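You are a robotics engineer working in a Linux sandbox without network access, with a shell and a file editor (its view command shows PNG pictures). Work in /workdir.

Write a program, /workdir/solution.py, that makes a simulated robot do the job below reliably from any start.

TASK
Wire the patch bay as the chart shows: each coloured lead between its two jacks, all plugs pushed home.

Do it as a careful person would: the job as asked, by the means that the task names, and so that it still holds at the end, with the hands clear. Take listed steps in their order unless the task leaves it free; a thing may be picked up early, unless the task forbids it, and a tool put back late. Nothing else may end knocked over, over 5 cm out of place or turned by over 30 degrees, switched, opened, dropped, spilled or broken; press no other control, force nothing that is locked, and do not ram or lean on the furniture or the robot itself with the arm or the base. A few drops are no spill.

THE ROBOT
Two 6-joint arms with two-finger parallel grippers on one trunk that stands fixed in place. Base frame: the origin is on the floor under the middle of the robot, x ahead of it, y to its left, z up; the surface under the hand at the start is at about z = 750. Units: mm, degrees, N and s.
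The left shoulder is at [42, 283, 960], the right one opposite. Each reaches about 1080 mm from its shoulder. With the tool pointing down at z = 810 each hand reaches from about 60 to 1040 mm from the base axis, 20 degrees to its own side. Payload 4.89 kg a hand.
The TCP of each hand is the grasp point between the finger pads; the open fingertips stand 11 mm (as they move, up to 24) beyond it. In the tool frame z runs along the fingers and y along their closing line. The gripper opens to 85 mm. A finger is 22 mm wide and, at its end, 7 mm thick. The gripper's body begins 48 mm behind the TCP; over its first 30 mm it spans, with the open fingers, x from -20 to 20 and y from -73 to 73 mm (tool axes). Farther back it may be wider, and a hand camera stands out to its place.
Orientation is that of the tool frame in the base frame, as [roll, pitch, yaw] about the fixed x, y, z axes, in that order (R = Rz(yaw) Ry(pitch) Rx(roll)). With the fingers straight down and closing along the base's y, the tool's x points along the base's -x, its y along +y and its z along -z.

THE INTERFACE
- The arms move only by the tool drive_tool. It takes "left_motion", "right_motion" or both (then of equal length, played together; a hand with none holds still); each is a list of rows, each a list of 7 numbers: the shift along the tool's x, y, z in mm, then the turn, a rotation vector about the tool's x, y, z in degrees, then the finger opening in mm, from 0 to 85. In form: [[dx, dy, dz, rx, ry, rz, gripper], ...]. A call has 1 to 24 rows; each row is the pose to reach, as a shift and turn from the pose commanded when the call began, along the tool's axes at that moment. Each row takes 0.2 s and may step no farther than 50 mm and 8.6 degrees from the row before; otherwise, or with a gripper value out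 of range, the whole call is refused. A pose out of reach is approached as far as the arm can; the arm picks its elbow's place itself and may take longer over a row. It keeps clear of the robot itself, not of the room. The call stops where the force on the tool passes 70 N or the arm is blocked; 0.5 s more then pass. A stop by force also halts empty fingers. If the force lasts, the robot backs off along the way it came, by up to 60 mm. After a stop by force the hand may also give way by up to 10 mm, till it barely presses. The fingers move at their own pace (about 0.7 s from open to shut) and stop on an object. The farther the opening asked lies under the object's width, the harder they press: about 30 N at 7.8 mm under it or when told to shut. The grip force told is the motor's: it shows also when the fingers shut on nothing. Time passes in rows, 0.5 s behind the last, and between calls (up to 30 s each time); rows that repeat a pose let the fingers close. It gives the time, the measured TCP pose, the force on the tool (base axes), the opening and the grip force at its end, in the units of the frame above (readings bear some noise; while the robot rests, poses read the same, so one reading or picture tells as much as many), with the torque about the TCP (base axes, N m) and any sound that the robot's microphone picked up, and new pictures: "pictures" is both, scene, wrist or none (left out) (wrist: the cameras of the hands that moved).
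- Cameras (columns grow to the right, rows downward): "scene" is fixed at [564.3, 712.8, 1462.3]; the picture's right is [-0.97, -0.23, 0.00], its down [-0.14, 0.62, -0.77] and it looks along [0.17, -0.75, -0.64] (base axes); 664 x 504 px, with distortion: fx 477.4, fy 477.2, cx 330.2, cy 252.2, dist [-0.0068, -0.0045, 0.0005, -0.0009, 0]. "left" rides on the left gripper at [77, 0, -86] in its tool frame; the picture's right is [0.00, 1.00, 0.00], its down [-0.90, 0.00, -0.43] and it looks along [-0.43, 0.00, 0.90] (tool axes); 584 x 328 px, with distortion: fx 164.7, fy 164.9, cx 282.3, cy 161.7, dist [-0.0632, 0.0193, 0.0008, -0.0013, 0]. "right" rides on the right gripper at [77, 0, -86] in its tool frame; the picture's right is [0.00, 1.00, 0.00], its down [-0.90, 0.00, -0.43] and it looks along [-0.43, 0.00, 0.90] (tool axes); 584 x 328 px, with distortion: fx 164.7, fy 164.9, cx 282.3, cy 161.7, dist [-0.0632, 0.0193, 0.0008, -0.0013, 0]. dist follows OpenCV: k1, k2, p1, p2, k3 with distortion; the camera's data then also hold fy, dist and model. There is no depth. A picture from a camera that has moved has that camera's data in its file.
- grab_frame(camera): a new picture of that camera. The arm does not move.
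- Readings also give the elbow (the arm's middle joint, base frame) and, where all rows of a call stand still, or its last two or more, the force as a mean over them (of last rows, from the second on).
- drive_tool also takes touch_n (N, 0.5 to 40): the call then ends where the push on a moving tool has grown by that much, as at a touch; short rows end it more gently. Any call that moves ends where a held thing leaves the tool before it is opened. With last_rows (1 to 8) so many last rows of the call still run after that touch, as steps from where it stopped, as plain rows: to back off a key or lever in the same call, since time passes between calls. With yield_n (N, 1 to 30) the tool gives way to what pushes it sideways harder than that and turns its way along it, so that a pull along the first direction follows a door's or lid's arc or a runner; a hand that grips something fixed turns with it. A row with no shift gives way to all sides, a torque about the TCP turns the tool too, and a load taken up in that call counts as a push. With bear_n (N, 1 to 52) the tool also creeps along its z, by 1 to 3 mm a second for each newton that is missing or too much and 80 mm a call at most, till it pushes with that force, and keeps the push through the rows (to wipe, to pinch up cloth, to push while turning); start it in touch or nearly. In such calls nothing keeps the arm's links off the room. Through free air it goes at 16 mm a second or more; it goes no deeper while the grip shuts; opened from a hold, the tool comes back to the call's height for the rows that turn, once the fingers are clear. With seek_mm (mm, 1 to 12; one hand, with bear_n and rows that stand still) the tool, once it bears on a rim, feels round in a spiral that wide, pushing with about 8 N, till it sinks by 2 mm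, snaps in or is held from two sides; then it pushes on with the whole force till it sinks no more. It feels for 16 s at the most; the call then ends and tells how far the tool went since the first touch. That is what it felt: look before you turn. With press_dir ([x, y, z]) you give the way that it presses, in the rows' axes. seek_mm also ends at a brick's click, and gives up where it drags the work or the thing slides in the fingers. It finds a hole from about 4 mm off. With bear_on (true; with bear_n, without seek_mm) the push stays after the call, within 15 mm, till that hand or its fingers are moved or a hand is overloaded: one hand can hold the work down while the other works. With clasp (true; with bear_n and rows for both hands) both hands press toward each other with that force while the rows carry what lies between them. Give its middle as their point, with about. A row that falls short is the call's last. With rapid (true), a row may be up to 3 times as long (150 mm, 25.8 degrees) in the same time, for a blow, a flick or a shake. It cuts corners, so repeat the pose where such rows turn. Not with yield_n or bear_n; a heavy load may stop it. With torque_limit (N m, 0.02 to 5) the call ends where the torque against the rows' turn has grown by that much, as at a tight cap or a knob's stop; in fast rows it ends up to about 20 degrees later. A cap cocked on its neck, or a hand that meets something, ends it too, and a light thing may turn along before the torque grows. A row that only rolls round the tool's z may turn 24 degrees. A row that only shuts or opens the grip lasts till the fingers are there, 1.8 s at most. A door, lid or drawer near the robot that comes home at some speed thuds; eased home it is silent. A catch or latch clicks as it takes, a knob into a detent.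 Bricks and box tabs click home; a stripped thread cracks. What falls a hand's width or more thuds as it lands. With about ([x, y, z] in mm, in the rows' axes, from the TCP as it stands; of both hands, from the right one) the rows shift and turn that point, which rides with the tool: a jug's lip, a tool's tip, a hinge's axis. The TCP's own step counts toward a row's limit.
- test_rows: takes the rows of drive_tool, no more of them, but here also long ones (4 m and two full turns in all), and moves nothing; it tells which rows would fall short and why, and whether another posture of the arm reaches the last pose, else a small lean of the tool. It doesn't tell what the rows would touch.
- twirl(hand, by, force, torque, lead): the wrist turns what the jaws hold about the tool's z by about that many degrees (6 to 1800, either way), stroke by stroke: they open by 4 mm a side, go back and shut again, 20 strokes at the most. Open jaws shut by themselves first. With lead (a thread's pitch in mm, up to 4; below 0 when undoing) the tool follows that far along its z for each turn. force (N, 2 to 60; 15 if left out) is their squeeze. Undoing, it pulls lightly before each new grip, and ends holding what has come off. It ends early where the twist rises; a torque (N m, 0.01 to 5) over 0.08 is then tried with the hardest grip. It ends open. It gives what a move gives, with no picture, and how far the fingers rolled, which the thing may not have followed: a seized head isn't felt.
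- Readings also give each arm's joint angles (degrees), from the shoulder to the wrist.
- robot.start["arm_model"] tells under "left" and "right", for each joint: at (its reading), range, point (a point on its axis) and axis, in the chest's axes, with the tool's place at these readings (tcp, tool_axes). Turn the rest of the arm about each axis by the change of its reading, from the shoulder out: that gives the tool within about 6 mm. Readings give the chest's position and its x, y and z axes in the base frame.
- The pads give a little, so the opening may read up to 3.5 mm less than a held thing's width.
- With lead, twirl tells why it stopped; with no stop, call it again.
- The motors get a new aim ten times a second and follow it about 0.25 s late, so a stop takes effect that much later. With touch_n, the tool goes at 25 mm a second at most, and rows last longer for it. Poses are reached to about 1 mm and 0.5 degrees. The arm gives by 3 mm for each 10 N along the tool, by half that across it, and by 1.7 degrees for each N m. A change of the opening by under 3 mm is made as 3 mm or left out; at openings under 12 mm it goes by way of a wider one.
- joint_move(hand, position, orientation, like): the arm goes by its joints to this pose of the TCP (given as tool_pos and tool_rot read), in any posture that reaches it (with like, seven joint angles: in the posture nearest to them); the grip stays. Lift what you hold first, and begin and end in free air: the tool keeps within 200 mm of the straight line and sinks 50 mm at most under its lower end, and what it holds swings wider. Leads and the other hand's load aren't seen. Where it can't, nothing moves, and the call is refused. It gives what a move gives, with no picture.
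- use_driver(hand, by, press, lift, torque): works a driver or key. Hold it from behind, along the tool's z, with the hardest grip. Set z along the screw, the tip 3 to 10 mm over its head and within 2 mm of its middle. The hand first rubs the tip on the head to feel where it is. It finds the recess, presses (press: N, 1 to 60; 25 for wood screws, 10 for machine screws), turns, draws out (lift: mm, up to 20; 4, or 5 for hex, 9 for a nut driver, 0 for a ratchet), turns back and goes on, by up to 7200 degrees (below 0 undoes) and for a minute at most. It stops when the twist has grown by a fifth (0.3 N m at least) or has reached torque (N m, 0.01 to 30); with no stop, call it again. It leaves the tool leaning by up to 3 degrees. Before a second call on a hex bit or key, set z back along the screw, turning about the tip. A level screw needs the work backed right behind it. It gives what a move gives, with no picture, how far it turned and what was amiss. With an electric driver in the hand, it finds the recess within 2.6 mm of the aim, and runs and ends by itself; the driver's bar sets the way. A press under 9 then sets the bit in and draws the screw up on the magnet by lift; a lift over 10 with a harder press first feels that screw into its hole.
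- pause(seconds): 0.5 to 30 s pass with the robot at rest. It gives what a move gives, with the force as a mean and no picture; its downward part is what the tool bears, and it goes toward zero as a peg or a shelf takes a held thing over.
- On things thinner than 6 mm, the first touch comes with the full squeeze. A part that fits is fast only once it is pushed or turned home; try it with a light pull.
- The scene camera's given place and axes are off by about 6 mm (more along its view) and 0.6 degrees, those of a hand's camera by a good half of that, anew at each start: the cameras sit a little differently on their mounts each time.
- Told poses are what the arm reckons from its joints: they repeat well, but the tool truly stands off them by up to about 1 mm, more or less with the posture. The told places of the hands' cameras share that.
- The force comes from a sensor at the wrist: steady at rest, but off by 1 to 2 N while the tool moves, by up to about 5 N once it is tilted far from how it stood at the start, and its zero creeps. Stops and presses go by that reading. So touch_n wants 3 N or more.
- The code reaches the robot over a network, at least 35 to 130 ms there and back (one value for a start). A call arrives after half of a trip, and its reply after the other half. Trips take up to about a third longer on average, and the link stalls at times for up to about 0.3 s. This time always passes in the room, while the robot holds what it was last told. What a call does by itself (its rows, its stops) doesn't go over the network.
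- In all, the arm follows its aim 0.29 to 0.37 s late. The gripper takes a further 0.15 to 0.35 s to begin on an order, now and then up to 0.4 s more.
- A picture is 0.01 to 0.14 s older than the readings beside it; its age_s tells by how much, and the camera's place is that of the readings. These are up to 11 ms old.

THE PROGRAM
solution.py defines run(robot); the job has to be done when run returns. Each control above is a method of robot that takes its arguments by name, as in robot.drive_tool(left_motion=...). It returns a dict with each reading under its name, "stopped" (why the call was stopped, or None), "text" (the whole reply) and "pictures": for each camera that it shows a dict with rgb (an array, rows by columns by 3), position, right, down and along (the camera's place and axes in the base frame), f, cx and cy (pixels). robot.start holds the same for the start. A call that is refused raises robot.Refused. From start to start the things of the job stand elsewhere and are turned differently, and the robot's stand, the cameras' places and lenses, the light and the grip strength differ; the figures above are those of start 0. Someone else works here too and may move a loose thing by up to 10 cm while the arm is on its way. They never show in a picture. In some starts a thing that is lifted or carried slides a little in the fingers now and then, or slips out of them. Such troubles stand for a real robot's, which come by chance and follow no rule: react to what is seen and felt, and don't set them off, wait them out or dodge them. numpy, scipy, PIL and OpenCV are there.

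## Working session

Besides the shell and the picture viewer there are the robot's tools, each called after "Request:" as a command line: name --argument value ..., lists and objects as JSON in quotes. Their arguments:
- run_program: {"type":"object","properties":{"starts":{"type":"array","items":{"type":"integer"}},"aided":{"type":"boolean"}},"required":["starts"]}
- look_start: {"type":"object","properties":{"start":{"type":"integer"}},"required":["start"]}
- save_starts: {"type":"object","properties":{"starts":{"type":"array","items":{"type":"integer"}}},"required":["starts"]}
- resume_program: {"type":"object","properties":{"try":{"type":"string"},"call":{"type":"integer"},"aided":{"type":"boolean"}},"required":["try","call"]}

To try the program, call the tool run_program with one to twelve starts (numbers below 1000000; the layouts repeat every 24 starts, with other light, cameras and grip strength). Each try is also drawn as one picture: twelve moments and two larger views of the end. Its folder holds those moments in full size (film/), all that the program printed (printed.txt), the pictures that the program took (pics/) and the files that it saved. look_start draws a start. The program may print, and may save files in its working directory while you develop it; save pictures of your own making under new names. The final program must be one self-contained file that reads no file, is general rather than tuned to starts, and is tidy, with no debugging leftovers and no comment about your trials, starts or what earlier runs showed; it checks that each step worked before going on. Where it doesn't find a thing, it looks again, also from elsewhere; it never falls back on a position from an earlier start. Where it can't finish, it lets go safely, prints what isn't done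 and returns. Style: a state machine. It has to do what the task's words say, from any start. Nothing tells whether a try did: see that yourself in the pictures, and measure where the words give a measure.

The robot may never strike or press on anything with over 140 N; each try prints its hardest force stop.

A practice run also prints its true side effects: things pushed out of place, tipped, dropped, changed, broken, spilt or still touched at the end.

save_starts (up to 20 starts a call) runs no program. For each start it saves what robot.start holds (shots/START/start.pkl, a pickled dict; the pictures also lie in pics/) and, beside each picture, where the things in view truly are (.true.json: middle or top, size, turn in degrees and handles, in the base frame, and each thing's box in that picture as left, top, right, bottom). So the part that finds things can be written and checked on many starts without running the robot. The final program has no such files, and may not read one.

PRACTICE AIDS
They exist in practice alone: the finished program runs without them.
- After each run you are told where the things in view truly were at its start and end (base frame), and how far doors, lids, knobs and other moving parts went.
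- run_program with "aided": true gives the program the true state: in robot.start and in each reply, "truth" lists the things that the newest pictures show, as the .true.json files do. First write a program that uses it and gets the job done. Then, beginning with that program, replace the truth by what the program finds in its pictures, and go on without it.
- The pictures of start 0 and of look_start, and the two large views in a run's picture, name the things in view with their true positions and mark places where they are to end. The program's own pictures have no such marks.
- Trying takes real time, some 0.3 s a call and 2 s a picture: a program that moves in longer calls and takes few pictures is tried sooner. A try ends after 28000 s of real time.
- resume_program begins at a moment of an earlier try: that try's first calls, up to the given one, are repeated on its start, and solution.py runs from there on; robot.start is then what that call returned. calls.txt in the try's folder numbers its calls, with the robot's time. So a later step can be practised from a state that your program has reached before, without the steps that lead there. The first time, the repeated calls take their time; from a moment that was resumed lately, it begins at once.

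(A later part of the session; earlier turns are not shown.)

```bash
cd /workdir; cat parts/f_arm.py parts/g_space.py
```

```text
# ----------------------------------------------------------------------- arms

OPEN, NARROW, SHUT = 28.0, 20.0, 0.0


def straight(p0, R0, p1, R1, step=20.0, turn_step=6.0):
    """Poses along a straight line, without the first."""
    turn = spin_of(R0.T @ R1)
    n = int(max(1, np.ceil(np.linalg.norm(p1 - p0) / step), np.ceil(np.linalg.norm(turn) / turn_step)))
    t = np.arange(1, n + 1)[:, None] / n
    return p0 + (p1 - p0) * t, R0 @ spin(turn * t)


class Arm:
    """One arm: its latest readings, its moves and its camera."""

    def __init__(self, robot, name):
        self.robot, self.name = robot, name
        self.kinematics = Kinematics(robot.start, name)
        self.camera = Camera(name, robot.start["pictures"][name])
        self.sounds = []
        self.read(robot.start)
        self.opening = min(85.0, self.width)
        self.parked = False
        self.stand_by()

    def read(self, reply):
        self.p = np.array(reply[self.name + "_tool_pos"], float)
        self.R = Rotation.from_euler("xyz", reply[self.name + "_tool_rot"], degrees=True).as_matrix()
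        self.force = np.array(reply[self.name + "_ft_force"], float)
        self.width = float(reply[self.name + "_gripper_width"])
        self.sounds += [line for line in reply.get("text", "").splitlines() if line.startswith("heard")]
        self.q, _, joints = self.kinematics.solve(self.p, self.R)
        self.links = arm_links(self.kinematics.base, joints, self.p, self.R)
        self.reply = reply  #D

    def stand_by(self):
        """Notes the room that the arm takes up here, where it waits whenever the other one works."""
        hand = [self.p, self.p - 80 * self.R[:, 2], self.p + self.R @ CAMERA_AT]
        self.waiting = cKDTree(np.concatenate([link_balls(self.links)[0], hand]))

    @property
    def span(self):
        """The opening of the hand's shape to reckon with."""
        return next(width for width in (14.0, NARROW, OPEN, 85.0) if width > min(self.width, 85.0) - 3.0)

    def heard(self, sound):
        return any(sound in line for line in self.sounds)

    def drive(self, rows, **options):
        """Plays the rows; gives the reason if the arm was stopped."""
        try:
            reply = self.robot.drive_tool(**{self.name + "_motion": rows}, pictures="none", **options)
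        except self.robot.Refused as refusal:
            raise Setback(f"a move was refused: {refusal}") from refusal
        self.parked = False
        before = len(self.sounds)  #D
        self.read(reply)
        if len(self.sounds) > before: note("    sound", self.sounds[before:])  #D
        return reply["stopped"]

    def row(self, shift, turn):
        """A row for a shift and a turn given in base axes."""
        return [*map(float, self.R.T @ shift), *map(float, self.R.T @ turn), float(self.opening)]

    def follow(self, places, axes, **options):
        """Goes through the poses; gives the reason if the arm was stopped."""
        poses = list(zip(places, axes))
        while poses:
            poses = list(zip(*straight(self.p, self.R, *poses[0], 45.0, 8.0))) + poses[1:]
            batch, poses = poses[:24], poses[24:]
            stopped = self.drive([self.row(p - self.p, spin_of(R @ self.R.T)) for p, R in batch], **options)
            if stopped:
                return stopped
            if np.linalg.norm(self.p - batch[-1][0]) > 20:
                return "the arm fell short"
        return None

    def move(self, places, axes, **options):
        stopped = self.follow(places, axes, **options)
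        if stopped:
            raise Setback(stopped)

    def line(self, p, R=None, step=15.0, **options):
        self.move(*straight(self.p, self.R, p, self.R if R is None else R, step), **options)

    def creep(self, places, axes, limit):
        """Goes slowly through the poses, and gives up where something resists with the given force."""
        poses = list(zip(places, axes))
        for _ in range(3):
            before = self.force
            stopped = self.follow(*zip(*poses), touch_n=limit)
            if not stopped:
                return
            note("    creep stop", stopped[:90], (self.force - before).round(1), self.p.round())  #D
            if "force" not in stopped:
                break
            nearest = np.argmin([np.linalg.norm(p - self.p) + 2 * np.linalg.norm(spin_of(R @ self.R.T)) for p, R in poses])
            poses = poses[nearest:]
        raise Setback(stopped)

    def settle(self, p, R):
        """Takes out what is left between the measured pose and the wanted one."""
        for _ in range(2):
            if np.linalg.norm(self.p - p) < 0.5 and np.linalg.norm(spin_of(self.R.T @ R)) < 0.5:
                return
            self.line(p, R)

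    def grip(self, opening):
        if opening != self.opening:
            self.opening = opening
            self.drive([self.row(np.zeros(3), np.zeros(3))] * 3)


# ------------------------------------------------------------ room to move in

BLOCKED = 1000.0


def penalty(gap, berth, limit=0.0):
    """Nothing for a gap that exceeds the limit by the berth, BLOCKED and more for one under the limit."""
    return 6.0 * ramp(gap, limit + berth, limit) ** 2 + (gap < limit) * (BLOCKED + 10.0 * (limit - gap))


class Clutter:
    """Beads that the hand must not touch, and beads of standing cords, which give way."""

    def __init__(self, rigid, soft):
        self.rigid, self.soft = np.concatenate([NO_BEADS, *rigid]), np.concatenate([NO_BEADS, *soft])
        self.tree = cKDTree(np.concatenate([self.rigid[:, :3], self.soft[:, :3], [[0.0, 0.0, -1e4]]]))

    def plus(self, rigid=(), soft=()):
        return Clutter([self.rigid, *rigid], [self.soft, *soft])

    def distance(self, points, most):
        return np.minimum(self.tree.query(points, distance_upper_bound=most)[0], most)


class Space:
    """Everything that the arms must keep clear of, and what it costs to come near it."""

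    def __init__(self, arms, table):
        self.arms, self.table = arms, table
        self.bay = self.chart = None
        self.lying = {}
        self.seated = {}
        self.loose = {}

    def jacks_of(self, colour):
        return [jack for jack, holder in self.seated.items() if holder == colour]

    def fixtures(self):
        """The bay and the chart; until they are found, a block over the middle of the table stands in for them."""
        if self.bay is None or self.chart is None:
            table = self.table
            return [table.block((table.front + 120, table.back), (table.right + 200, table.left - 200), (0.0, 280.0))]
        return [self.bay.box(), self.chart.box(12.0)]

    def clutter(self, without=None):
        rigid = [lead.beads for colour, lead in self.lying.items() if colour != without]
        soft = []
        for colour in set(self.seated.values()) - {without}:
            plugs = [seated_plug(self.bay, jack) for jack in self.jacks_of(colour)]
            rigid += [plug.beads()[:6] for plug in plugs]
            if len(plugs) == 1 and colour in self.loose:
                plugs.append(self.loose[colour])
                rigid.append(self.loose[colour].beads())
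            if len(plugs) == 2:
                soft.append(arch(*plugs))
        return Clutter(rigid, soft)

    def cost(self, arm, p, R, opening, clutter, berth=6.0, load=NO_BEADS):
        """The cost of each tool pose; `load` are the beads of a carried lead, in tool axes."""
        shape = np.broadcast_shapes(p.shape[:-1], R.shape[:-2])
        p, R = np.broadcast_to(p, shape + (3,)).reshape(-1, 3), np.broadcast_to(R, shape + (3, 3)).reshape(-1, 3, 3)
        _, room, joints = arm.kinematics.solve(p, R)
        cost = 2.0 * ramp(room, 15.0, 0.0) ** 2 + (room < 0) * (BLOCKED - 10.0 * room)
        reachable = np.flatnonzero(room >= 0)
        for k in range(0, len(reachable), 500):
            part = reachable[k:k + 500]
            cost[part] += (self._arm_cost(arm, p[part], R[part], joints[part], clutter)
                           + self._hand_cost(p[part], R[part], hand_shape(opening), clutter, berth)
                           + self._load_cost(p[part], R[part], load, clutter))
        return cost.reshape(shape)

    def _arm_cost(self, arm, p, R, joints, clutter):
        balls, radii = link_balls(arm_links(arm.kinematics.base, joints, p, R))
        gap = np.min([box.distance(balls) - radii for box in self.table.surroundings() + self.fixtures()], axis=(0, 2))
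        hand = np.stack([p - 20 * R[..., 2], p - 90 * R[..., 2], p + R @ (CAMERA_AT - [10, 0, 10])], 1)
        own = segment_distance(hand, joints[:, None, 0], joints[:, None, 1]).min(1) - 100.0
        other = next(a for a in self.arms if a is not arm)
        apart = other.waiting.query(np.concatenate([balls[:, 5:], hand], 1), distance_upper_bound=190.0)[0].min(1) - 125.0
        leads = (clutter.distance(balls[:, -13:], 90.0) - radii[-13:]).min(1)
        return penalty(np.min([gap, own, apart], axis=0), 22.0, 6.0) + 2 * ramp(leads, 30.0, 0.0) + 10 * ramp(leads, 5.0, -20.0)

    def _hand_cost(self, p, R, shape, clutter, berth):
        corners = p[:, None] + shape.corners @ R.transpose(0, 2, 1)
        cost = penalty(corners[..., 2].min(1) - TABLE_Z, max(berth - 6.0, 0.01))
        middle = p - 55 * R[..., 2]
        gap = np.full(len(p), shape.FAR)
        for box in self.table.surroundings()[1:] + self.fixtures():
            near = box.distance(middle) < 135 + berth
            gap[near] = np.minimum(gap[near], box.distance(corners[near]).min(1, initial=shape.FAR))

        def gaps(things):
            inside = np.all((things[:, :3] > middle.min(0) - 170) & (things[:, :3] < middle.max(0) + 170), axis=1)
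            local = (things[inside, :3] - p[:, None]).astype(np.float32) @ R.astype(np.float32)
            return shape.distance(local) - things[inside, 3], things[inside, 3]

        rims = beads(np.concatenate([box.rim(10.0) for box in self.fixtures()]), 0.0)
        cost += penalty(np.minimum(gap, gaps(rims)[0].min(1, initial=shape.FAR)), berth, 0.5)
        cost += penalty(gaps(clutter.rigid)[0].min(1, initial=shape.FAR), 2.0 + berth, -1.0)
        soft, radii = gaps(clutter.soft)
        return cost + (np.maximum(berth - soft, 0.0) / (2.0 + 1.5 * radii + berth)).sum(1)

    def _load_cost(self, p, R, load, clutter):
        if len(load) == 0:
            return 0.0
        points = p[:, None] + load[:, :3] @ R.transpose(0, 2, 1)
        points = np.concatenate([points, points - UP * load[:, 3:]], 1)
        gap = np.min([box.distance(points) for box in self.table.surroundings()[1:] + self.fixtures()]
                     + [clutter.distance(points, 40.0) - 6.0, points[..., 2] - TABLE_Z], axis=0)
        return 0.4 * ramp(gap, 28.0, 0.0).sum(1) + 3.0 * ramp(self.table.margin(points).min(1), 20.0, -60.0)

    def route(self, arm, p, R, load=NO_BEADS, without=None, pace=1.0):
        """Poses that take the arm through free air to the given one."""
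        clutter, kinematics, chance = self.clutter(without), arm.kinematics, np.random.default_rng(1)
        ends = [arm.q, kinematics.solve(p, R)[0]]

        def price(places, axes):
            return self.cost(arm, places, axes, arm.span, clutter, 16.0, load)

        def sweep(a, b, step, turn_step):
            places, axes = kinematics.pose(np.linspace(a, b, 121))
            turns = np.degrees(np.linalg.norm(np.diff(axes, axis=0), axis=(1, 2)) / np.sqrt(2))
            run = np.r_[0.0, np.cumsum(np.maximum(np.linalg.norm(np.diff(places, axis=0), axis=1) / step, turns / turn_step))]
            t = np.interp(np.linspace(0, run[-1], int(run[-1]) + 2)[1:], run, np.linspace(0, 1, 121))
            return kinematics.pose(a + (b - a) * t[:, None])

        excused = price(arm.p, arm.R)

        @functools.lru_cache(maxsize=None)
        def leg(i, j):
            places, axes = sweep(nodes[i], nodes[j], 18.0, 6.0)
            cost = price(places, axes)
            if i == 0 and excused >= BLOCKED:
                cost = np.where((np.linalg.norm(places - arm.p, axis=1) < 90) & (cost < excused + 15), cost % BLOCKED / 20, cost)
            return cost.sum() + 0.06 * len(cost), cost.max()

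        def stopovers(q, count):
            place, axes = kinematics.pose(q)
            shifted = np.array([place + UP * up - axes[:, 2] * back for up in (0, 50, 110, 200) for back in (0, 60, 120)][1:])
            tries = np.concatenate([kinematics.solve(shifted, np.broadcast_to(axes, (len(shifted), 3, 3)))[0],
                                    q + chance.uniform([-15, -35, -15, -25, -15, -30], [15, 0, 30, 25, 15, 30], (40, 6))])
            merit = -price(*kinematics.pose(tries)) - np.abs(tries - q).max(1) / 40
            return tries[merit > -BLOCKED][spread_out(kinematics.pose(tries)[0][merit > -BLOCKED], merit[merit > -BLOCKED], 60.0, count)]

        nodes, best = ends, (0, 1)
        if leg(0, 1)[1] > 0.3:
            leaving, arriving = stopovers(ends[0], 7), stopovers(ends[1], 7)
            nodes = ends + list(leaving) + list(arriving)
            firsts = sorted([0, *range(2, 2 + len(leaving))], key=lambda i: leg(0, i)[0] if i else 0.0)
            lasts = sorted([1, *range(2 + len(leaving), len(nodes))], key=lambda j: leg(j, 1)[0] if j > 1 else 0.0)
            lowest = leg(0, 1)[0]
            for i, j in itertools.product(firsts, lasts):
                total = (leg(0, i)[0] if i else 0.0) + (leg(j, 1)[0] if j > 1 else 0.0)
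                if total + np.abs(nodes[i] - nodes[j]).max() / 100 < lowest - 0.5 and total + leg(i, j)[0] < lowest:
                    lowest, best = total + leg(i, j)[0], tuple(dict.fromkeys((0, i, j, 1)))
        legs = list(zip(best, best[1:]))
        note("    route", arm.name, best, [np.round(leg(i, j), 1).tolist() for i, j in legs])  #D
        if max(leg(i, j)[1] for i, j in legs) >= BLOCKED:
            raise Setback("no free way was found")
        places, axes = map(np.concatenate, zip(*(sweep(nodes[i], nodes[j], 40.0 * pace, 7.4 * pace) for i, j in legs)))
        places[-1], axes[-1] = p, R
        return places, axes

    def viewpoint(self, arm, points, distances, elevations, taken=(), clutter=None):
        """A pose from which the hand camera shows the points, unlike the views taken: (cost, place, axes)."""
        clutter = clutter or self.clutter()
        points = points[spread_out(points, np.linalg.norm(points - points.mean(0), axis=1), np.ptp(points, axis=0).max() / 4, 12)]
        target = points.mean(0)
        around = np.array([heading(azimuth) * np.cos(np.radians(elevation)) + UP * np.sin(np.radians(elevation))
                           for azimuth in np.arange(0.0, 360.0, 20.0) for elevation in elevations])
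        eyes = target + np.concatenate([around * distance for distance in distances])
        sight = unit(target - eyes)
        R = frame(sight, UP)[:, None] @ spin(UP * np.arange(0.0, 360.0, 45.0)[:, None]) @ spin([0.0, CAMERA_TILT - 18.0, 0.0])
        p = eyes[:, None] - R @ CAMERA_AT

        local = ((points - p[..., None, :]) @ R - CAMERA_AT) @ CAMERA_AXES
        x, y = np.abs(local[..., 0] / local[..., 2]), local[..., 1] / local[..., 2]
        framed = (x < 1.3) & (y > -0.88) & (y < np.minimum(0.8, 0.55 * np.maximum(x - 0.2, 0.0)))
        ways = unit(eyes[:, None] - points)
        before = points[:, None] + ways[:, :, None] * np.arange(16.0, 130.0, 6.0)[:, None]
        behind = points[:, None] - ways[:, :, None] * np.arange(0.0, 240.0, 15.0)[:, None]
        hidden = 0.7 * ramp(clutter.distance(before, 20.0).min(-1), 14.0, 6.0)
        if self.bay is not None and self.chart is not None:
            on_chart = (self.chart.box(5.0).distance(behind) < 0) & (behind[..., 2] > TABLE_Z)
            hidden = np.max([hidden, on_chart.any(-1), *((box.distance(before) < 0).any(-1) for box in self.fixtures())], axis=0)
        cost = 10.0 * (1 - framed * (1 - hidden[:, None])).mean(-1) + np.linalg.norm(eyes - target, axis=1)[:, None] / 60
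        cost += np.abs(arm.kinematics.solve(p, R)[0] - arm.q).max(-1) / 90
        for view in taken:
            place, axes = view.pose()
            apart = angle_between(sight, target - place)
            cost += 7.0 * ramp(np.minimum(apart, 180 - apart), 65.0, 5.0)[:, None] ** 2
            cost += ramp(angle_between(R[..., 1], axes[:, 0]), 90.0, 0.0)
        cost += self.cost(arm, p, R, OPEN, clutter, 18.0)
        best = np.unravel_index(np.argmin(cost), cost.shape)
        return cost[best], p[best], R[best]

    def rest_pose(self, arm):
        """Drawn back with the fingers down, as far from the middle of the table as the room allows."""
        middle = self.table.point(self.table.front + 200, (self.table.left + self.table.right) / 2)
        ahead = heading(bearing(middle - arm.kinematics.base) + np.arange(-75.0, 76.0, 5.0))
        p = flat(arm.kinematics.base) + 400 * ahead + UP * 1130.0
        R = frame(-UP, -ahead)
        cost = self.cost(arm, p, R, 85.0, self.clutter(), 30.0) - np.linalg.norm(p - middle, axis=1) / 100
        cost += 5.0 * ramp(np.abs(bearing(ahead)), 35.0, 55.0)
        return p[np.argmin(cost)], R[np.argmin(cost)]

    def mark(self, view, looker=None):
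        """Notes which pixels of a view show an arm, the chart or the bay."""
        directions = sphere(30)
        for arm in self.arms:
            if arm is not looker:
                for a, b, radius, _ in arm.links + [(arm.p, arm.p - 150 * arm.R[:, 2], 45.0, 0)]:
                    body = np.linspace(a, b, 5)[:, None] + radius * directions
                    view.clear *= 1 - view.cover(body.reshape(-1, 3))
        if self.chart is not None:
            view.on_chart = view.cover(self.chart.box(4.0).rim(10.0))
        if self.bay is not None:
            top = self.bay.box().rim(10.0)
            view.on_bay = view.cover(np.concatenate([top, top - UP * BAY_HEIGHT]), 1)
        return view
```

```bash
cd /workdir; cat parts/h_plan.py parts/i_seat.py
```

```text
# --------------------------------------------------------------------- grasps

PAD_CORNER = np.array([-11.0, 0.0, 23.7])
SLANTS = {35.0: 0.0, 45.0: 1.0, 28.0: 1.0}
LEANS = np.arange(0.0, 360.0, 15.0)
SKIM = 8.0
HOVER = 75.0
PLUG_GAP = 42.0


def grasp_pose(centre, axis, inward, slant, depth):
    """The pose that pinches a rod with the tool's z at `slant` to it and a pad's corner `depth` past its axis."""
    s = np.radians(slant)
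    R = frame(axis * np.cos(s) + inward * np.sin(s), axis)
    return centre + inward * depth + axis * (11.0 - 22.0 * np.sin(s)) - R @ PAD_CORNER, R


def backed_off(p, R, share=1.0):
    """Where the hand stands before it goes in for a grasp, and after it has let go."""
    return p + share * (20.0 * UP - 45.0 * R[..., 2])


def approach_cost(space, arm, p, R, opening, clutter, berth=6.0):
    return np.max([space.cost(arm, backed_off(p, R, share), R, opening, clutter, berth) for share in (0.0, 0.3, 0.65, 1.0)], axis=0)


class Hold:
    """How a plug sits in the hand."""

    def __init__(self, slant, depth):
        p, R = grasp_pose(np.zeros(3), -UP, heading(0.0), slant, depth)
        self.centre, self.axis = -R.T @ p, -R.T @ UP

    @property
    def tip(self):
        return self.centre + TIP * self.axis

    def plug(self, arm):
        return Plug(arm.p + arm.R @ self.centre, arm.R @ self.axis)

    def upright(self, tips, leans):
        """Poses that hold the plug upright with its tip at the given places, the hand leaning the given ways."""
        R = frame(-UP, heading(leans)) @ frame(self.axis, [1.0, 0.0, 0.0]).T
        return tips - R @ self.tip, R


@dataclasses.dataclass
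class Grasp:
    """One way to pinch a plug or, where there is no plug, a cord."""
    arm: Arm
    plug: Plug
    centre: np.ndarray
    axis: np.ndarray
    inward: np.ndarray
    slant: float
    depth: float
    opening: float = OPEN
    mirrored: bool = False
    cost: float = 0.0

    def pose(self):
        p, R = grasp_pose(self.centre, self.axis, self.inward, self.slant, self.depth)
        return p, R * [-1.0, -1.0, 1.0] if self.mirrored else R

    def onto(self, plug):
        """The same grasp on the plug as it was seen anew."""
        axis = plug.axis * np.sign(self.axis @ self.plug.axis)
        depth = min(self.depth, plug.centre[2] - TABLE_Z - 1.0) if self.inward[2] < -0.9 else self.depth
        return dataclasses.replace(self, plug=plug, centre=plug.centre, axis=axis, inward=frame(axis, self.inward)[:, 0], depth=depth)


def feasible(space, grasps, clutter):
    """Those of one arm's grasps that can be reached, with their costs; the fingers open less where room is short."""
    p, R = map(np.array, zip(*(grasp.pose() for grasp in grasps)))
    wide, narrow = (approach_cost(space, grasps[0].arm, p, R, opening, clutter) for opening in (OPEN, NARROW))
    return [dataclasses.replace(grasp, opening=OPEN if a <= b else NARROW, cost=grasp.cost + min(a, b))
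            for grasp, a, b in zip(grasps, wide, narrow + 2.0) if min(a, b) < BLOCKED]


def beside(own, centre, axis, ahead, behind):
    """A lead's beads without those that belong between the fingers."""
    return own[segment_distance(own[:, :3], centre + ahead * axis, centre - behind * axis) > 9.0]


def wiring_grasps(space, arm, plug, clutter, slants=SLANTS):
    """Grasps from which the plug can be pushed into a jack."""
    down = frame(plug.axis, [1e-3, 0.0, -1.0])[:, 0]
    ways = [(down, 6.0, 0.5)] + [(spin(plug.axis * roll) @ down, 9.0, 0.0) for roll in LEANS]
    return feasible(space, [Grasp(arm, plug, plug.centre, plug.axis, inward, slant, depth, cost=extra + SLANTS[slant])
                            for slant in slants for inward, depth, extra in ways], clutter)


def carrying_grasps(space, arm, lead, others):
    """Grasps by which a lead on the table can be laid somewhere else."""
    rods = [(plug, plug.centre, plug.axis, 0.0) for plug in lead.plugs]
    cord = lead.cord[lead.cord[:, 3] < 4.5, :3]
    for point in cord[::2]:
        near = flat(cord[np.linalg.norm(cord - point, axis=1) < 17.0] - point)
        _, spread, axes = np.linalg.svd(near - near.mean(0))
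        if len(near) > 3 and spread[1] < 0.3 * spread[0] and np.linalg.norm(near.mean(0)) < 5.0:
            rods.append((None, point, axes[0], 3.0))
    found = []
    for plug, centre, axis, extra in rods:
        down = frame(axis, -UP)[:, 0]
        depth = min(centre[2] - TABLE_Z - 1.0, 9.0 if plug else 13.0)
        extra += 0.0 if plug else 3.0 * ramp(depth, 8.0, 2.0)
        grasps = [Grasp(arm, plug, centre, sign * axis, down, slant, depth, mirrored=mirrored, cost=extra + abs(slant - 65.0) / 40)
                  for sign in (1, -1) for slant, mirrored in ((32, False), (42, False), (55, False), (70, False), (90, False), (58, True), (72, True))]
        own = beside(lead.beads, centre, axis, *((TIP, 60.0) if plug else (28.0, 28.0)))
        found += feasible(space, grasps, others.plus([own]))
    return found


# ------------------------------------------------------- plans at the patch bay

def seating_cost(space, arm, hold, jack, clutter, heights):
    """For each lean, the cost of coming down over the jack, pushing the plug home and letting go."""
    p, R = hold.upright(space.bay.jack(jack) - UP * SHAFT, LEANS)
    coming = [space.cost(arm, p + UP * height, R, 14.0, clutter) for height in heights]
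    return approach_cost(space, arm, p, R, NARROW, clutter) + 0.5 * np.max(coming, axis=0)


class Transfer:
    """The cheapest ways to skim a lead's second plug to its jack, round the leads that already stand."""

    def __init__(self, space, arm, hold, anchor, jack, clutter):
        self.hold = hold
        bay = space.bay
        cells = bay.jack(anchor) + np.array([bay.axes @ [PITCH / 2 * i, ROW_GAP / 4 * j, 0.0]
                                             for i in range(-15, 16) for j in range(-9, 10)])
        reach = max(115.0, np.linalg.norm(bay.jack(jack) - bay.jack(anchor)) + 25.0)
        self.cells = cells = cells[np.linalg.norm(cells - bay.jack(anchor), axis=1) < reach]
        first = seated_plug(bay, anchor)
        clutter = clutter.plus([first.beads()[:6]], [beads(first.at(-np.arange(35.0, 100.0, 10.0)), 4.0)])
        final = seating_cost(space, arm, hold, jack, clutter, [SHAFT])
        self.to_go = np.full((len(cells), len(LEANS)), np.inf)
        if final.min() >= BLOCKED:
            return
        toward = angle_between(heading(LEANS), (bay.jack(anchor) - cells)[:, None] + 1e-6 * UP)
        cost = space.cost(arm, *hold.upright(cells[:, None] + UP * SKIM, LEANS), 14.0, clutter) + 5.0 * ramp(toward, 90.0, 20.0)
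        cost += 25.0 * ramp(np.linalg.norm(cells - bay.jack(anchor), axis=1), 32.0, 16.0)[:, None]
        for colour in set(space.seated.values()):
            ends = [bay.jack(j) for j in space.jacks_of(colour)]
            if len(ends) == 2:
                cost += (25.0 * ramp(segment_distance(cells, *ends), 24.0, 13.0))[:, None]
        index = np.arange(cost.size).reshape(cost.shape)
        a, b = np.array(list(cKDTree(cells).query_pairs(27.0))).T
        steps = np.linalg.norm(cells[a] - cells[b], axis=1)[:, None] / 20.0 * np.ones(len(LEANS))
        starts = np.r_[index[a].ravel(), index.ravel()]
        ends = np.r_[index[b].ravel(), np.roll(index, 1, axis=1).ravel()]
        weights = np.r_[steps.ravel(), np.full(cost.size, 0.8)] * (0.2 + 0.15 * (cost.ravel()[starts] + cost.ravel()[ends]))
        free = np.maximum(cost.ravel()[starts], cost.ravel()[ends]) < BLOCKED
        goal, landing = self.cell(bay.jack(jack)), final < BLOCKED
        graph = sparse.coo_matrix((np.r_[weights[free], 0.01 + (final + 0.5 * cost[goal])[landing]],
                                   (np.r_[starts[free], index[goal, landing]], np.r_[ends[free], [cost.size] * landing.sum()])),
                                  shape=(cost.size + 1,) * 2)
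        to_go, self.onward = csgraph.dijkstra(graph.tocsr(), False, cost.size, return_predecessors=True)
        self.to_go = to_go[:-1].reshape(cost.shape) + 0.5 * cost

    def cell(self, points):
        return np.argmin(np.linalg.norm(flat(self.cells - points[..., None, :]), axis=-1), axis=-1)

    def path(self, cell, lean):
        """The tip's places and the leans from the given state to the jack."""
        states = [cell * len(LEANS) + lean]
        while self.onward[states[-1]] != self.to_go.size:
            states.append(self.onward[states[-1]])
        cells, leans = np.divmod(states, len(LEANS))
        return self.cells[cells] + UP * SKIM, LEANS[leans]


def lean_of(R, axis):
    """The way the hand leans once the plug it holds has been turned upright."""
    swing = unit(np.cross(axis, -UP)) * angle_between(axis, -UP)
    return bearing(spin(swing) @ -R[:, 2])


def nearest_lean(degrees):
    return np.rint(degrees / 15.0).astype(int) % len(LEANS)


def lift_for(plug):
    """The shift that takes a loose plug off the panel, or out of a jack, so that it can be turned upright."""
    way = -plug.axis if plug.axis[2] < -0.8 else UP
    return way * max(PANEL_Z + SKIM + TIP - plug.centre[2], 4.0) / way[2]


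class Options:
    """What it costs to wire a lead, by arm, slant, first jack, the hand's lean and where the second plug then lands."""

    def __init__(self, space, colour, jacks):
        self.jacks = jacks
        clutter = space.clutter(colour)
        landings = PLUG_GAP * heading(LEANS)[:, None] + np.r_[[np.zeros(3)], 14.0 * heading(np.arange(0.0, 360.0, 60.0))]
        twist = np.abs(wrap(LEANS[:, None] - LEANS)) / 60.0
        self.first, self.second = {}, {}
        for jack, other in (jacks, jacks[::-1]):
            spots = space.bay.jack(jack) + landings
            follow_up = []
            for arm in space.arms:
                transfer = Transfer(space, arm, Hold(35.0, 9.0), jack, other, clutter)
                to_go = np.minimum(transfer.to_go[transfer.cell(spots)], 60.0)
                follow_up.append((to_go[:, :, None] + twist).min(-1).mean(1).T)
                for slant in SLANTS:
                    self.first[arm, slant, jack] = seating_cost(space, arm, Hold(slant, 6.0), jack, clutter, [SHAFT, 65.0, SHAFT + HOVER])
            column = spots[:, 0, None] + UP * np.arange(20.0, 150.0, 15.0)[:, None]
            crowded = 10.0 * ramp(clutter.distance(column, 40.0).min(1), 30.0, 8.0)
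            off_panel = 2.0 * ramp(space.bay.box().distance(spots[:, 0] - UP * 20.0), -12.0, 0.0)
            for arm, own in zip(space.arms, follow_up):
                self.second[arm, jack] = np.minimum(own, np.min(follow_up, axis=0) + 2.0) + crowded + off_panel

    def best(self, arm, slant, side):
        """(cost, jack, lean) with the second plug hanging `side` degrees round from the way the hand leans."""
        leans = np.arange(len(LEANS))
        costs = np.array([self.first[arm, slant, jack] + self.second[arm, jack][leans, nearest_lean(LEANS + side)]
                          for jack in self.jacks])
        row, lean = np.unravel_index(np.argmin(costs), costs.shape)
        return costs[row, lean], self.jacks[row], LEANS[lean]


def side_of(grasp, lead):
    """Where the rest of the lead hangs when the grasped plug is upright, in degrees round from the hand's lean."""
    others = [plug.centre for plug in lead.plugs if np.linalg.norm(plug.centre - grasp.centre) > 8.0]
    way = (others[0] if others else lead.middle) - grasp.centre
    outward = -grasp.inward
    return np.degrees(np.arctan2(way @ np.cross(outward, grasp.axis), way @ outward))


# ------------------------------------------------------------ laying a lead down

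def shifted(points, pivot, turns, targets):
    """The points after each turn about the vertical through the pivot, with the pivot moved over each target."""
    return flat(targets)[:, None] + UP * pivot[2] + (points - pivot) @ turns.transpose(0, 2, 1)


def leading_plugs(lead):
    """The lead's plugs; where they were not made out, a guess at one from its stout end."""
    if lead.plugs:
        return lead.plugs
    stout = np.average(lead.beads[:, :3], axis=0, weights=lead.beads[:, 3] ** 4)
    return [Plug(flat(stout) + UP * LYING_Z, flat(stout - lead.middle))]


def free_places(space, colour, options):
    """Turns and targets that lay the lead in the clear, and their costs; with options, of wiring it from there."""
    table, lead, clutter = space.table, space.lying[colour], space.clutter(colour)
    pivot = lead.middle
    spots = np.array([table.point(depth, side) for depth in np.arange(table.front + 45, table.front + 480, 25.0)
                      for side in np.arange(table.right + 150, table.left - 60, 40.0)])
    turns, targets = np.tile(spin(UP * LEANS[:, None]), (len(spots), 1, 1)), np.repeat(spots, len(LEANS), axis=0)
    sketch = lead.beads[spread_out(lead.beads[:, :3], np.linalg.norm(lead.beads[:, :3] - pivot, axis=1), 25.0, 20), :3]
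    points = shifted(flat(sketch) + UP * LYING_Z, pivot, turns, targets)
    gap = np.min([box.distance(points) for box in space.fixtures()] + [table.margin(points) - 10.0], axis=(0, 2))
    gap[gap > 14.0] = np.minimum(gap[gap > 14.0], clutter.distance(points[gap > 14.0], 70.0).min(1) - 15.0)
    cost = penalty(gap, 35.0, 14.0) + np.linalg.norm(flat(targets - pivot), axis=1) / 400
    turns, targets, cost = turns[cost < BLOCKED], targets[cost < BLOCKED], cost[cost < BLOCKED]
    if options is None:
        along, across, _ = ((targets - space.bay.centre) @ space.bay.axes).T
        return turns, targets, cost + 6.0 * ramp(np.abs(along), 330.0, 230.0) * (across < 0)
    ready = np.full(len(cost), BLOCKED)
    for arm, plug in itertools.product(space.arms, leading_plugs(lead)):
        grasp = Grasp(arm, plug, flat(plug.centre) + UP * LYING_Z, unit(flat(plug.axis)), -UP, 35.0, 6.0)
        wiring = options.best(arm, grasp.slant, side_of(grasp, lead))[0]
        open_to = np.flatnonzero(ready > wiring)
        centres = shifted(grasp.centre[None], pivot, turns[open_to], targets[open_to])[:, 0]
        axes = turns[open_to] @ grasp.axis
        taking = np.mean([np.minimum(space.cost(arm, *grasp_pose(centres + 10.0 * UP, axes @ spin(UP * swing), -UP, 35.0, 6.0), OPEN, clutter, 12.0),
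                                     BLOCKED if swing == 0 else 12.0) for swing in (-18.0, 0.0, 18.0)], axis=0)
        ready[open_to] = np.minimum(ready[open_to], wiring + taking)
    return turns, targets, cost + ready


def plan_move(space, colour, options):
    """The best way to lay a lead somewhere else: (cost, grasp, place, axes), the last two for letting go."""
    lead, others = space.lying[colour], space.clutter(colour)
    turns, targets, costs = free_places(space, colour, options)
    order = np.argsort(costs)[:400]
    turns, targets, costs = turns[order], targets[order], costs[order]
    best = (np.inf, None, None, None)
    for arm in space.arms:
        grasps = sorted(carrying_grasps(space, arm, lead, others), key=lambda grasp: grasp.cost)
        for grasp in grasps[:14]:
            if len(costs) == 0 or grasp.cost + costs[0] > best[0]:
                break
            laid = grasp.onto(Plug(flat(grasp.centre) + UP * LYING_Z, flat(grasp.plug.axis))) if grasp.plug else grasp
            p, R = laid.pose()
            places, axes = shifted(p[None] + 1.5 * UP, lead.middle, turns, targets)[:, 0], turns @ R
            total = grasp.cost + costs + np.maximum(*(space.cost(arm, places + UP * height, axes, OPEN, others) for height in (0.0, 110.0)))
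            k = np.argmin(total)
            if total[k] < best[0]:
                best = (total[k], grasp, places[k], axes[k])
    return best


# ------------------------------------------------------- pushing a plug home

class Seating:
    """Feels a held plug into a jack and pushes it until it snaps home."""
    FOUND, PAST_MOUTH, TOO_DEEP = 4.0, 13.0, SHAFT + 4.0
    FEEL_N, ENTER_N, HOME_N = 6.0, 13.0, 28.0
    PECKS = [(0, 0), (1, 0), (1, 180), (1, 60), (1, 240), (1, 120), (1, 300), (2, 0), (2, 180),
             (1.73, 30), (1.73, 210), (1.73, 150), (1.73, 330), (1.73, 90), (1.73, 270)]

    def __init__(self, arm, hold, mouth, lean):
        self.arm, self.hold, self.mouth, self.lean = arm, hold, mouth, lean
        self.zero = arm.force

    @property
    def depth(self):
        return self.mouth[2] - self.hold.plug(self.arm).at(TIP)[2]

    @property
    def force(self):
        return self.arm.force - self.zero

    @property
    def home(self):
        return self.arm.heard("snap")

    def step(self, shift, turn=np.zeros(3)):
        """A small move; it turns the plug about the jack's mouth."""
        shift = shift + (spin(turn) - np.eye(3)) @ (self.arm.p - self.mouth + 3.0 * UP)
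        stopped = self.arm.drive([self.arm.row(shift, turn)] * 2)
        note("      seat", ((self.hold.plug(self.arm).at(TIP) - self.mouth) @ frame(UP, heading(self.lean))).round(1), "F", (self.force @ frame(UP, heading(self.lean))).round(1), turn.round(1) if turn.any() else "")  #D
        if stopped and not self.home:
            raise Setback(stopped)

    def press(self, push, steps=14):
        """Goes down, giving way sideways, until the plug stalls under the given push."""
        for _ in range(steps):
            if self.home or self.depth > self.TOO_DEEP:
                return
            before = self.depth
            self.step(0.15 * flat(self.force) - UP * np.clip(0.3 * (push - self.force[2]), -2.0, 3.0))
            if self.force[2] > 0.75 * push and self.depth - before < 0.35 and np.linalg.norm(flat(self.force)) < 2.5:
                return

    def relax(self):
        self.step(self.force * [0.15, 0.15, 0.25])

    def find_mouth(self):
        for ring, way in self.PECKS:
            p, R = self.hold.upright(self.mouth + 3.4 * ring * heading(self.lean + way) + 4.0 * UP, self.lean)
            self.arm.line(p, R, step=10.0)
            self.arm.settle(p, R)
            self.step(np.zeros(3))
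            self.zero = self.arm.force
            self.arm.follow(*straight(p, R, p - 14.0 * UP, R, 2.0), touch_n=4.5)
            self.press(self.FEEL_N, 4)
            note("     peck", ring, way, round(self.depth, 1))  #D
            if self.depth > self.FOUND:
                return
            self.step(UP * (3.0 + self.depth + 0.3 * self.force[2]))
        raise Setback("the plug does not find its jack")

    def straighten(self):
        """Tilts a plug that wedges in the mouth, one way after the other, for as long as that lets it in deeper."""
        ways = collections.deque(heading(self.lean + np.array([90.0, -90.0, 0.0, 180.0])))
        best, best_tilt, tilt, misses = self.depth, np.zeros(3), np.zeros(3), 0
        while best < self.PAST_MOUTH and not self.home:
            if misses == len(ways) or np.linalg.norm(best_tilt) > 14.0:
                raise Setback("the plug wedges in its jack")
            trial = best_tilt + ways[0] * np.clip(11.0 / max(best - 6.0, 1.0), 1.5, 3.5)
            self.step(UP * (self.depth - 4.5 + 0.3 * self.force[2]))
            self.step(np.zeros(3), trial - tilt)
            tilt = trial
            self.press(self.ENTER_N)
            if self.depth > best + 0.3:
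                best, best_tilt, misses = self.depth, tilt, 0
            else:
                ways.rotate(-1)
                misses += 1

    def run(self):
        self.arm.sounds.clear()
        try:
            self.find_mouth()
            self.press(self.ENTER_N)
            self.straighten()
            self.press(self.HOME_N, 16)
        finally:
            self.relax()
        if not self.home:
            raise Setback("the plug did not snap home")
```

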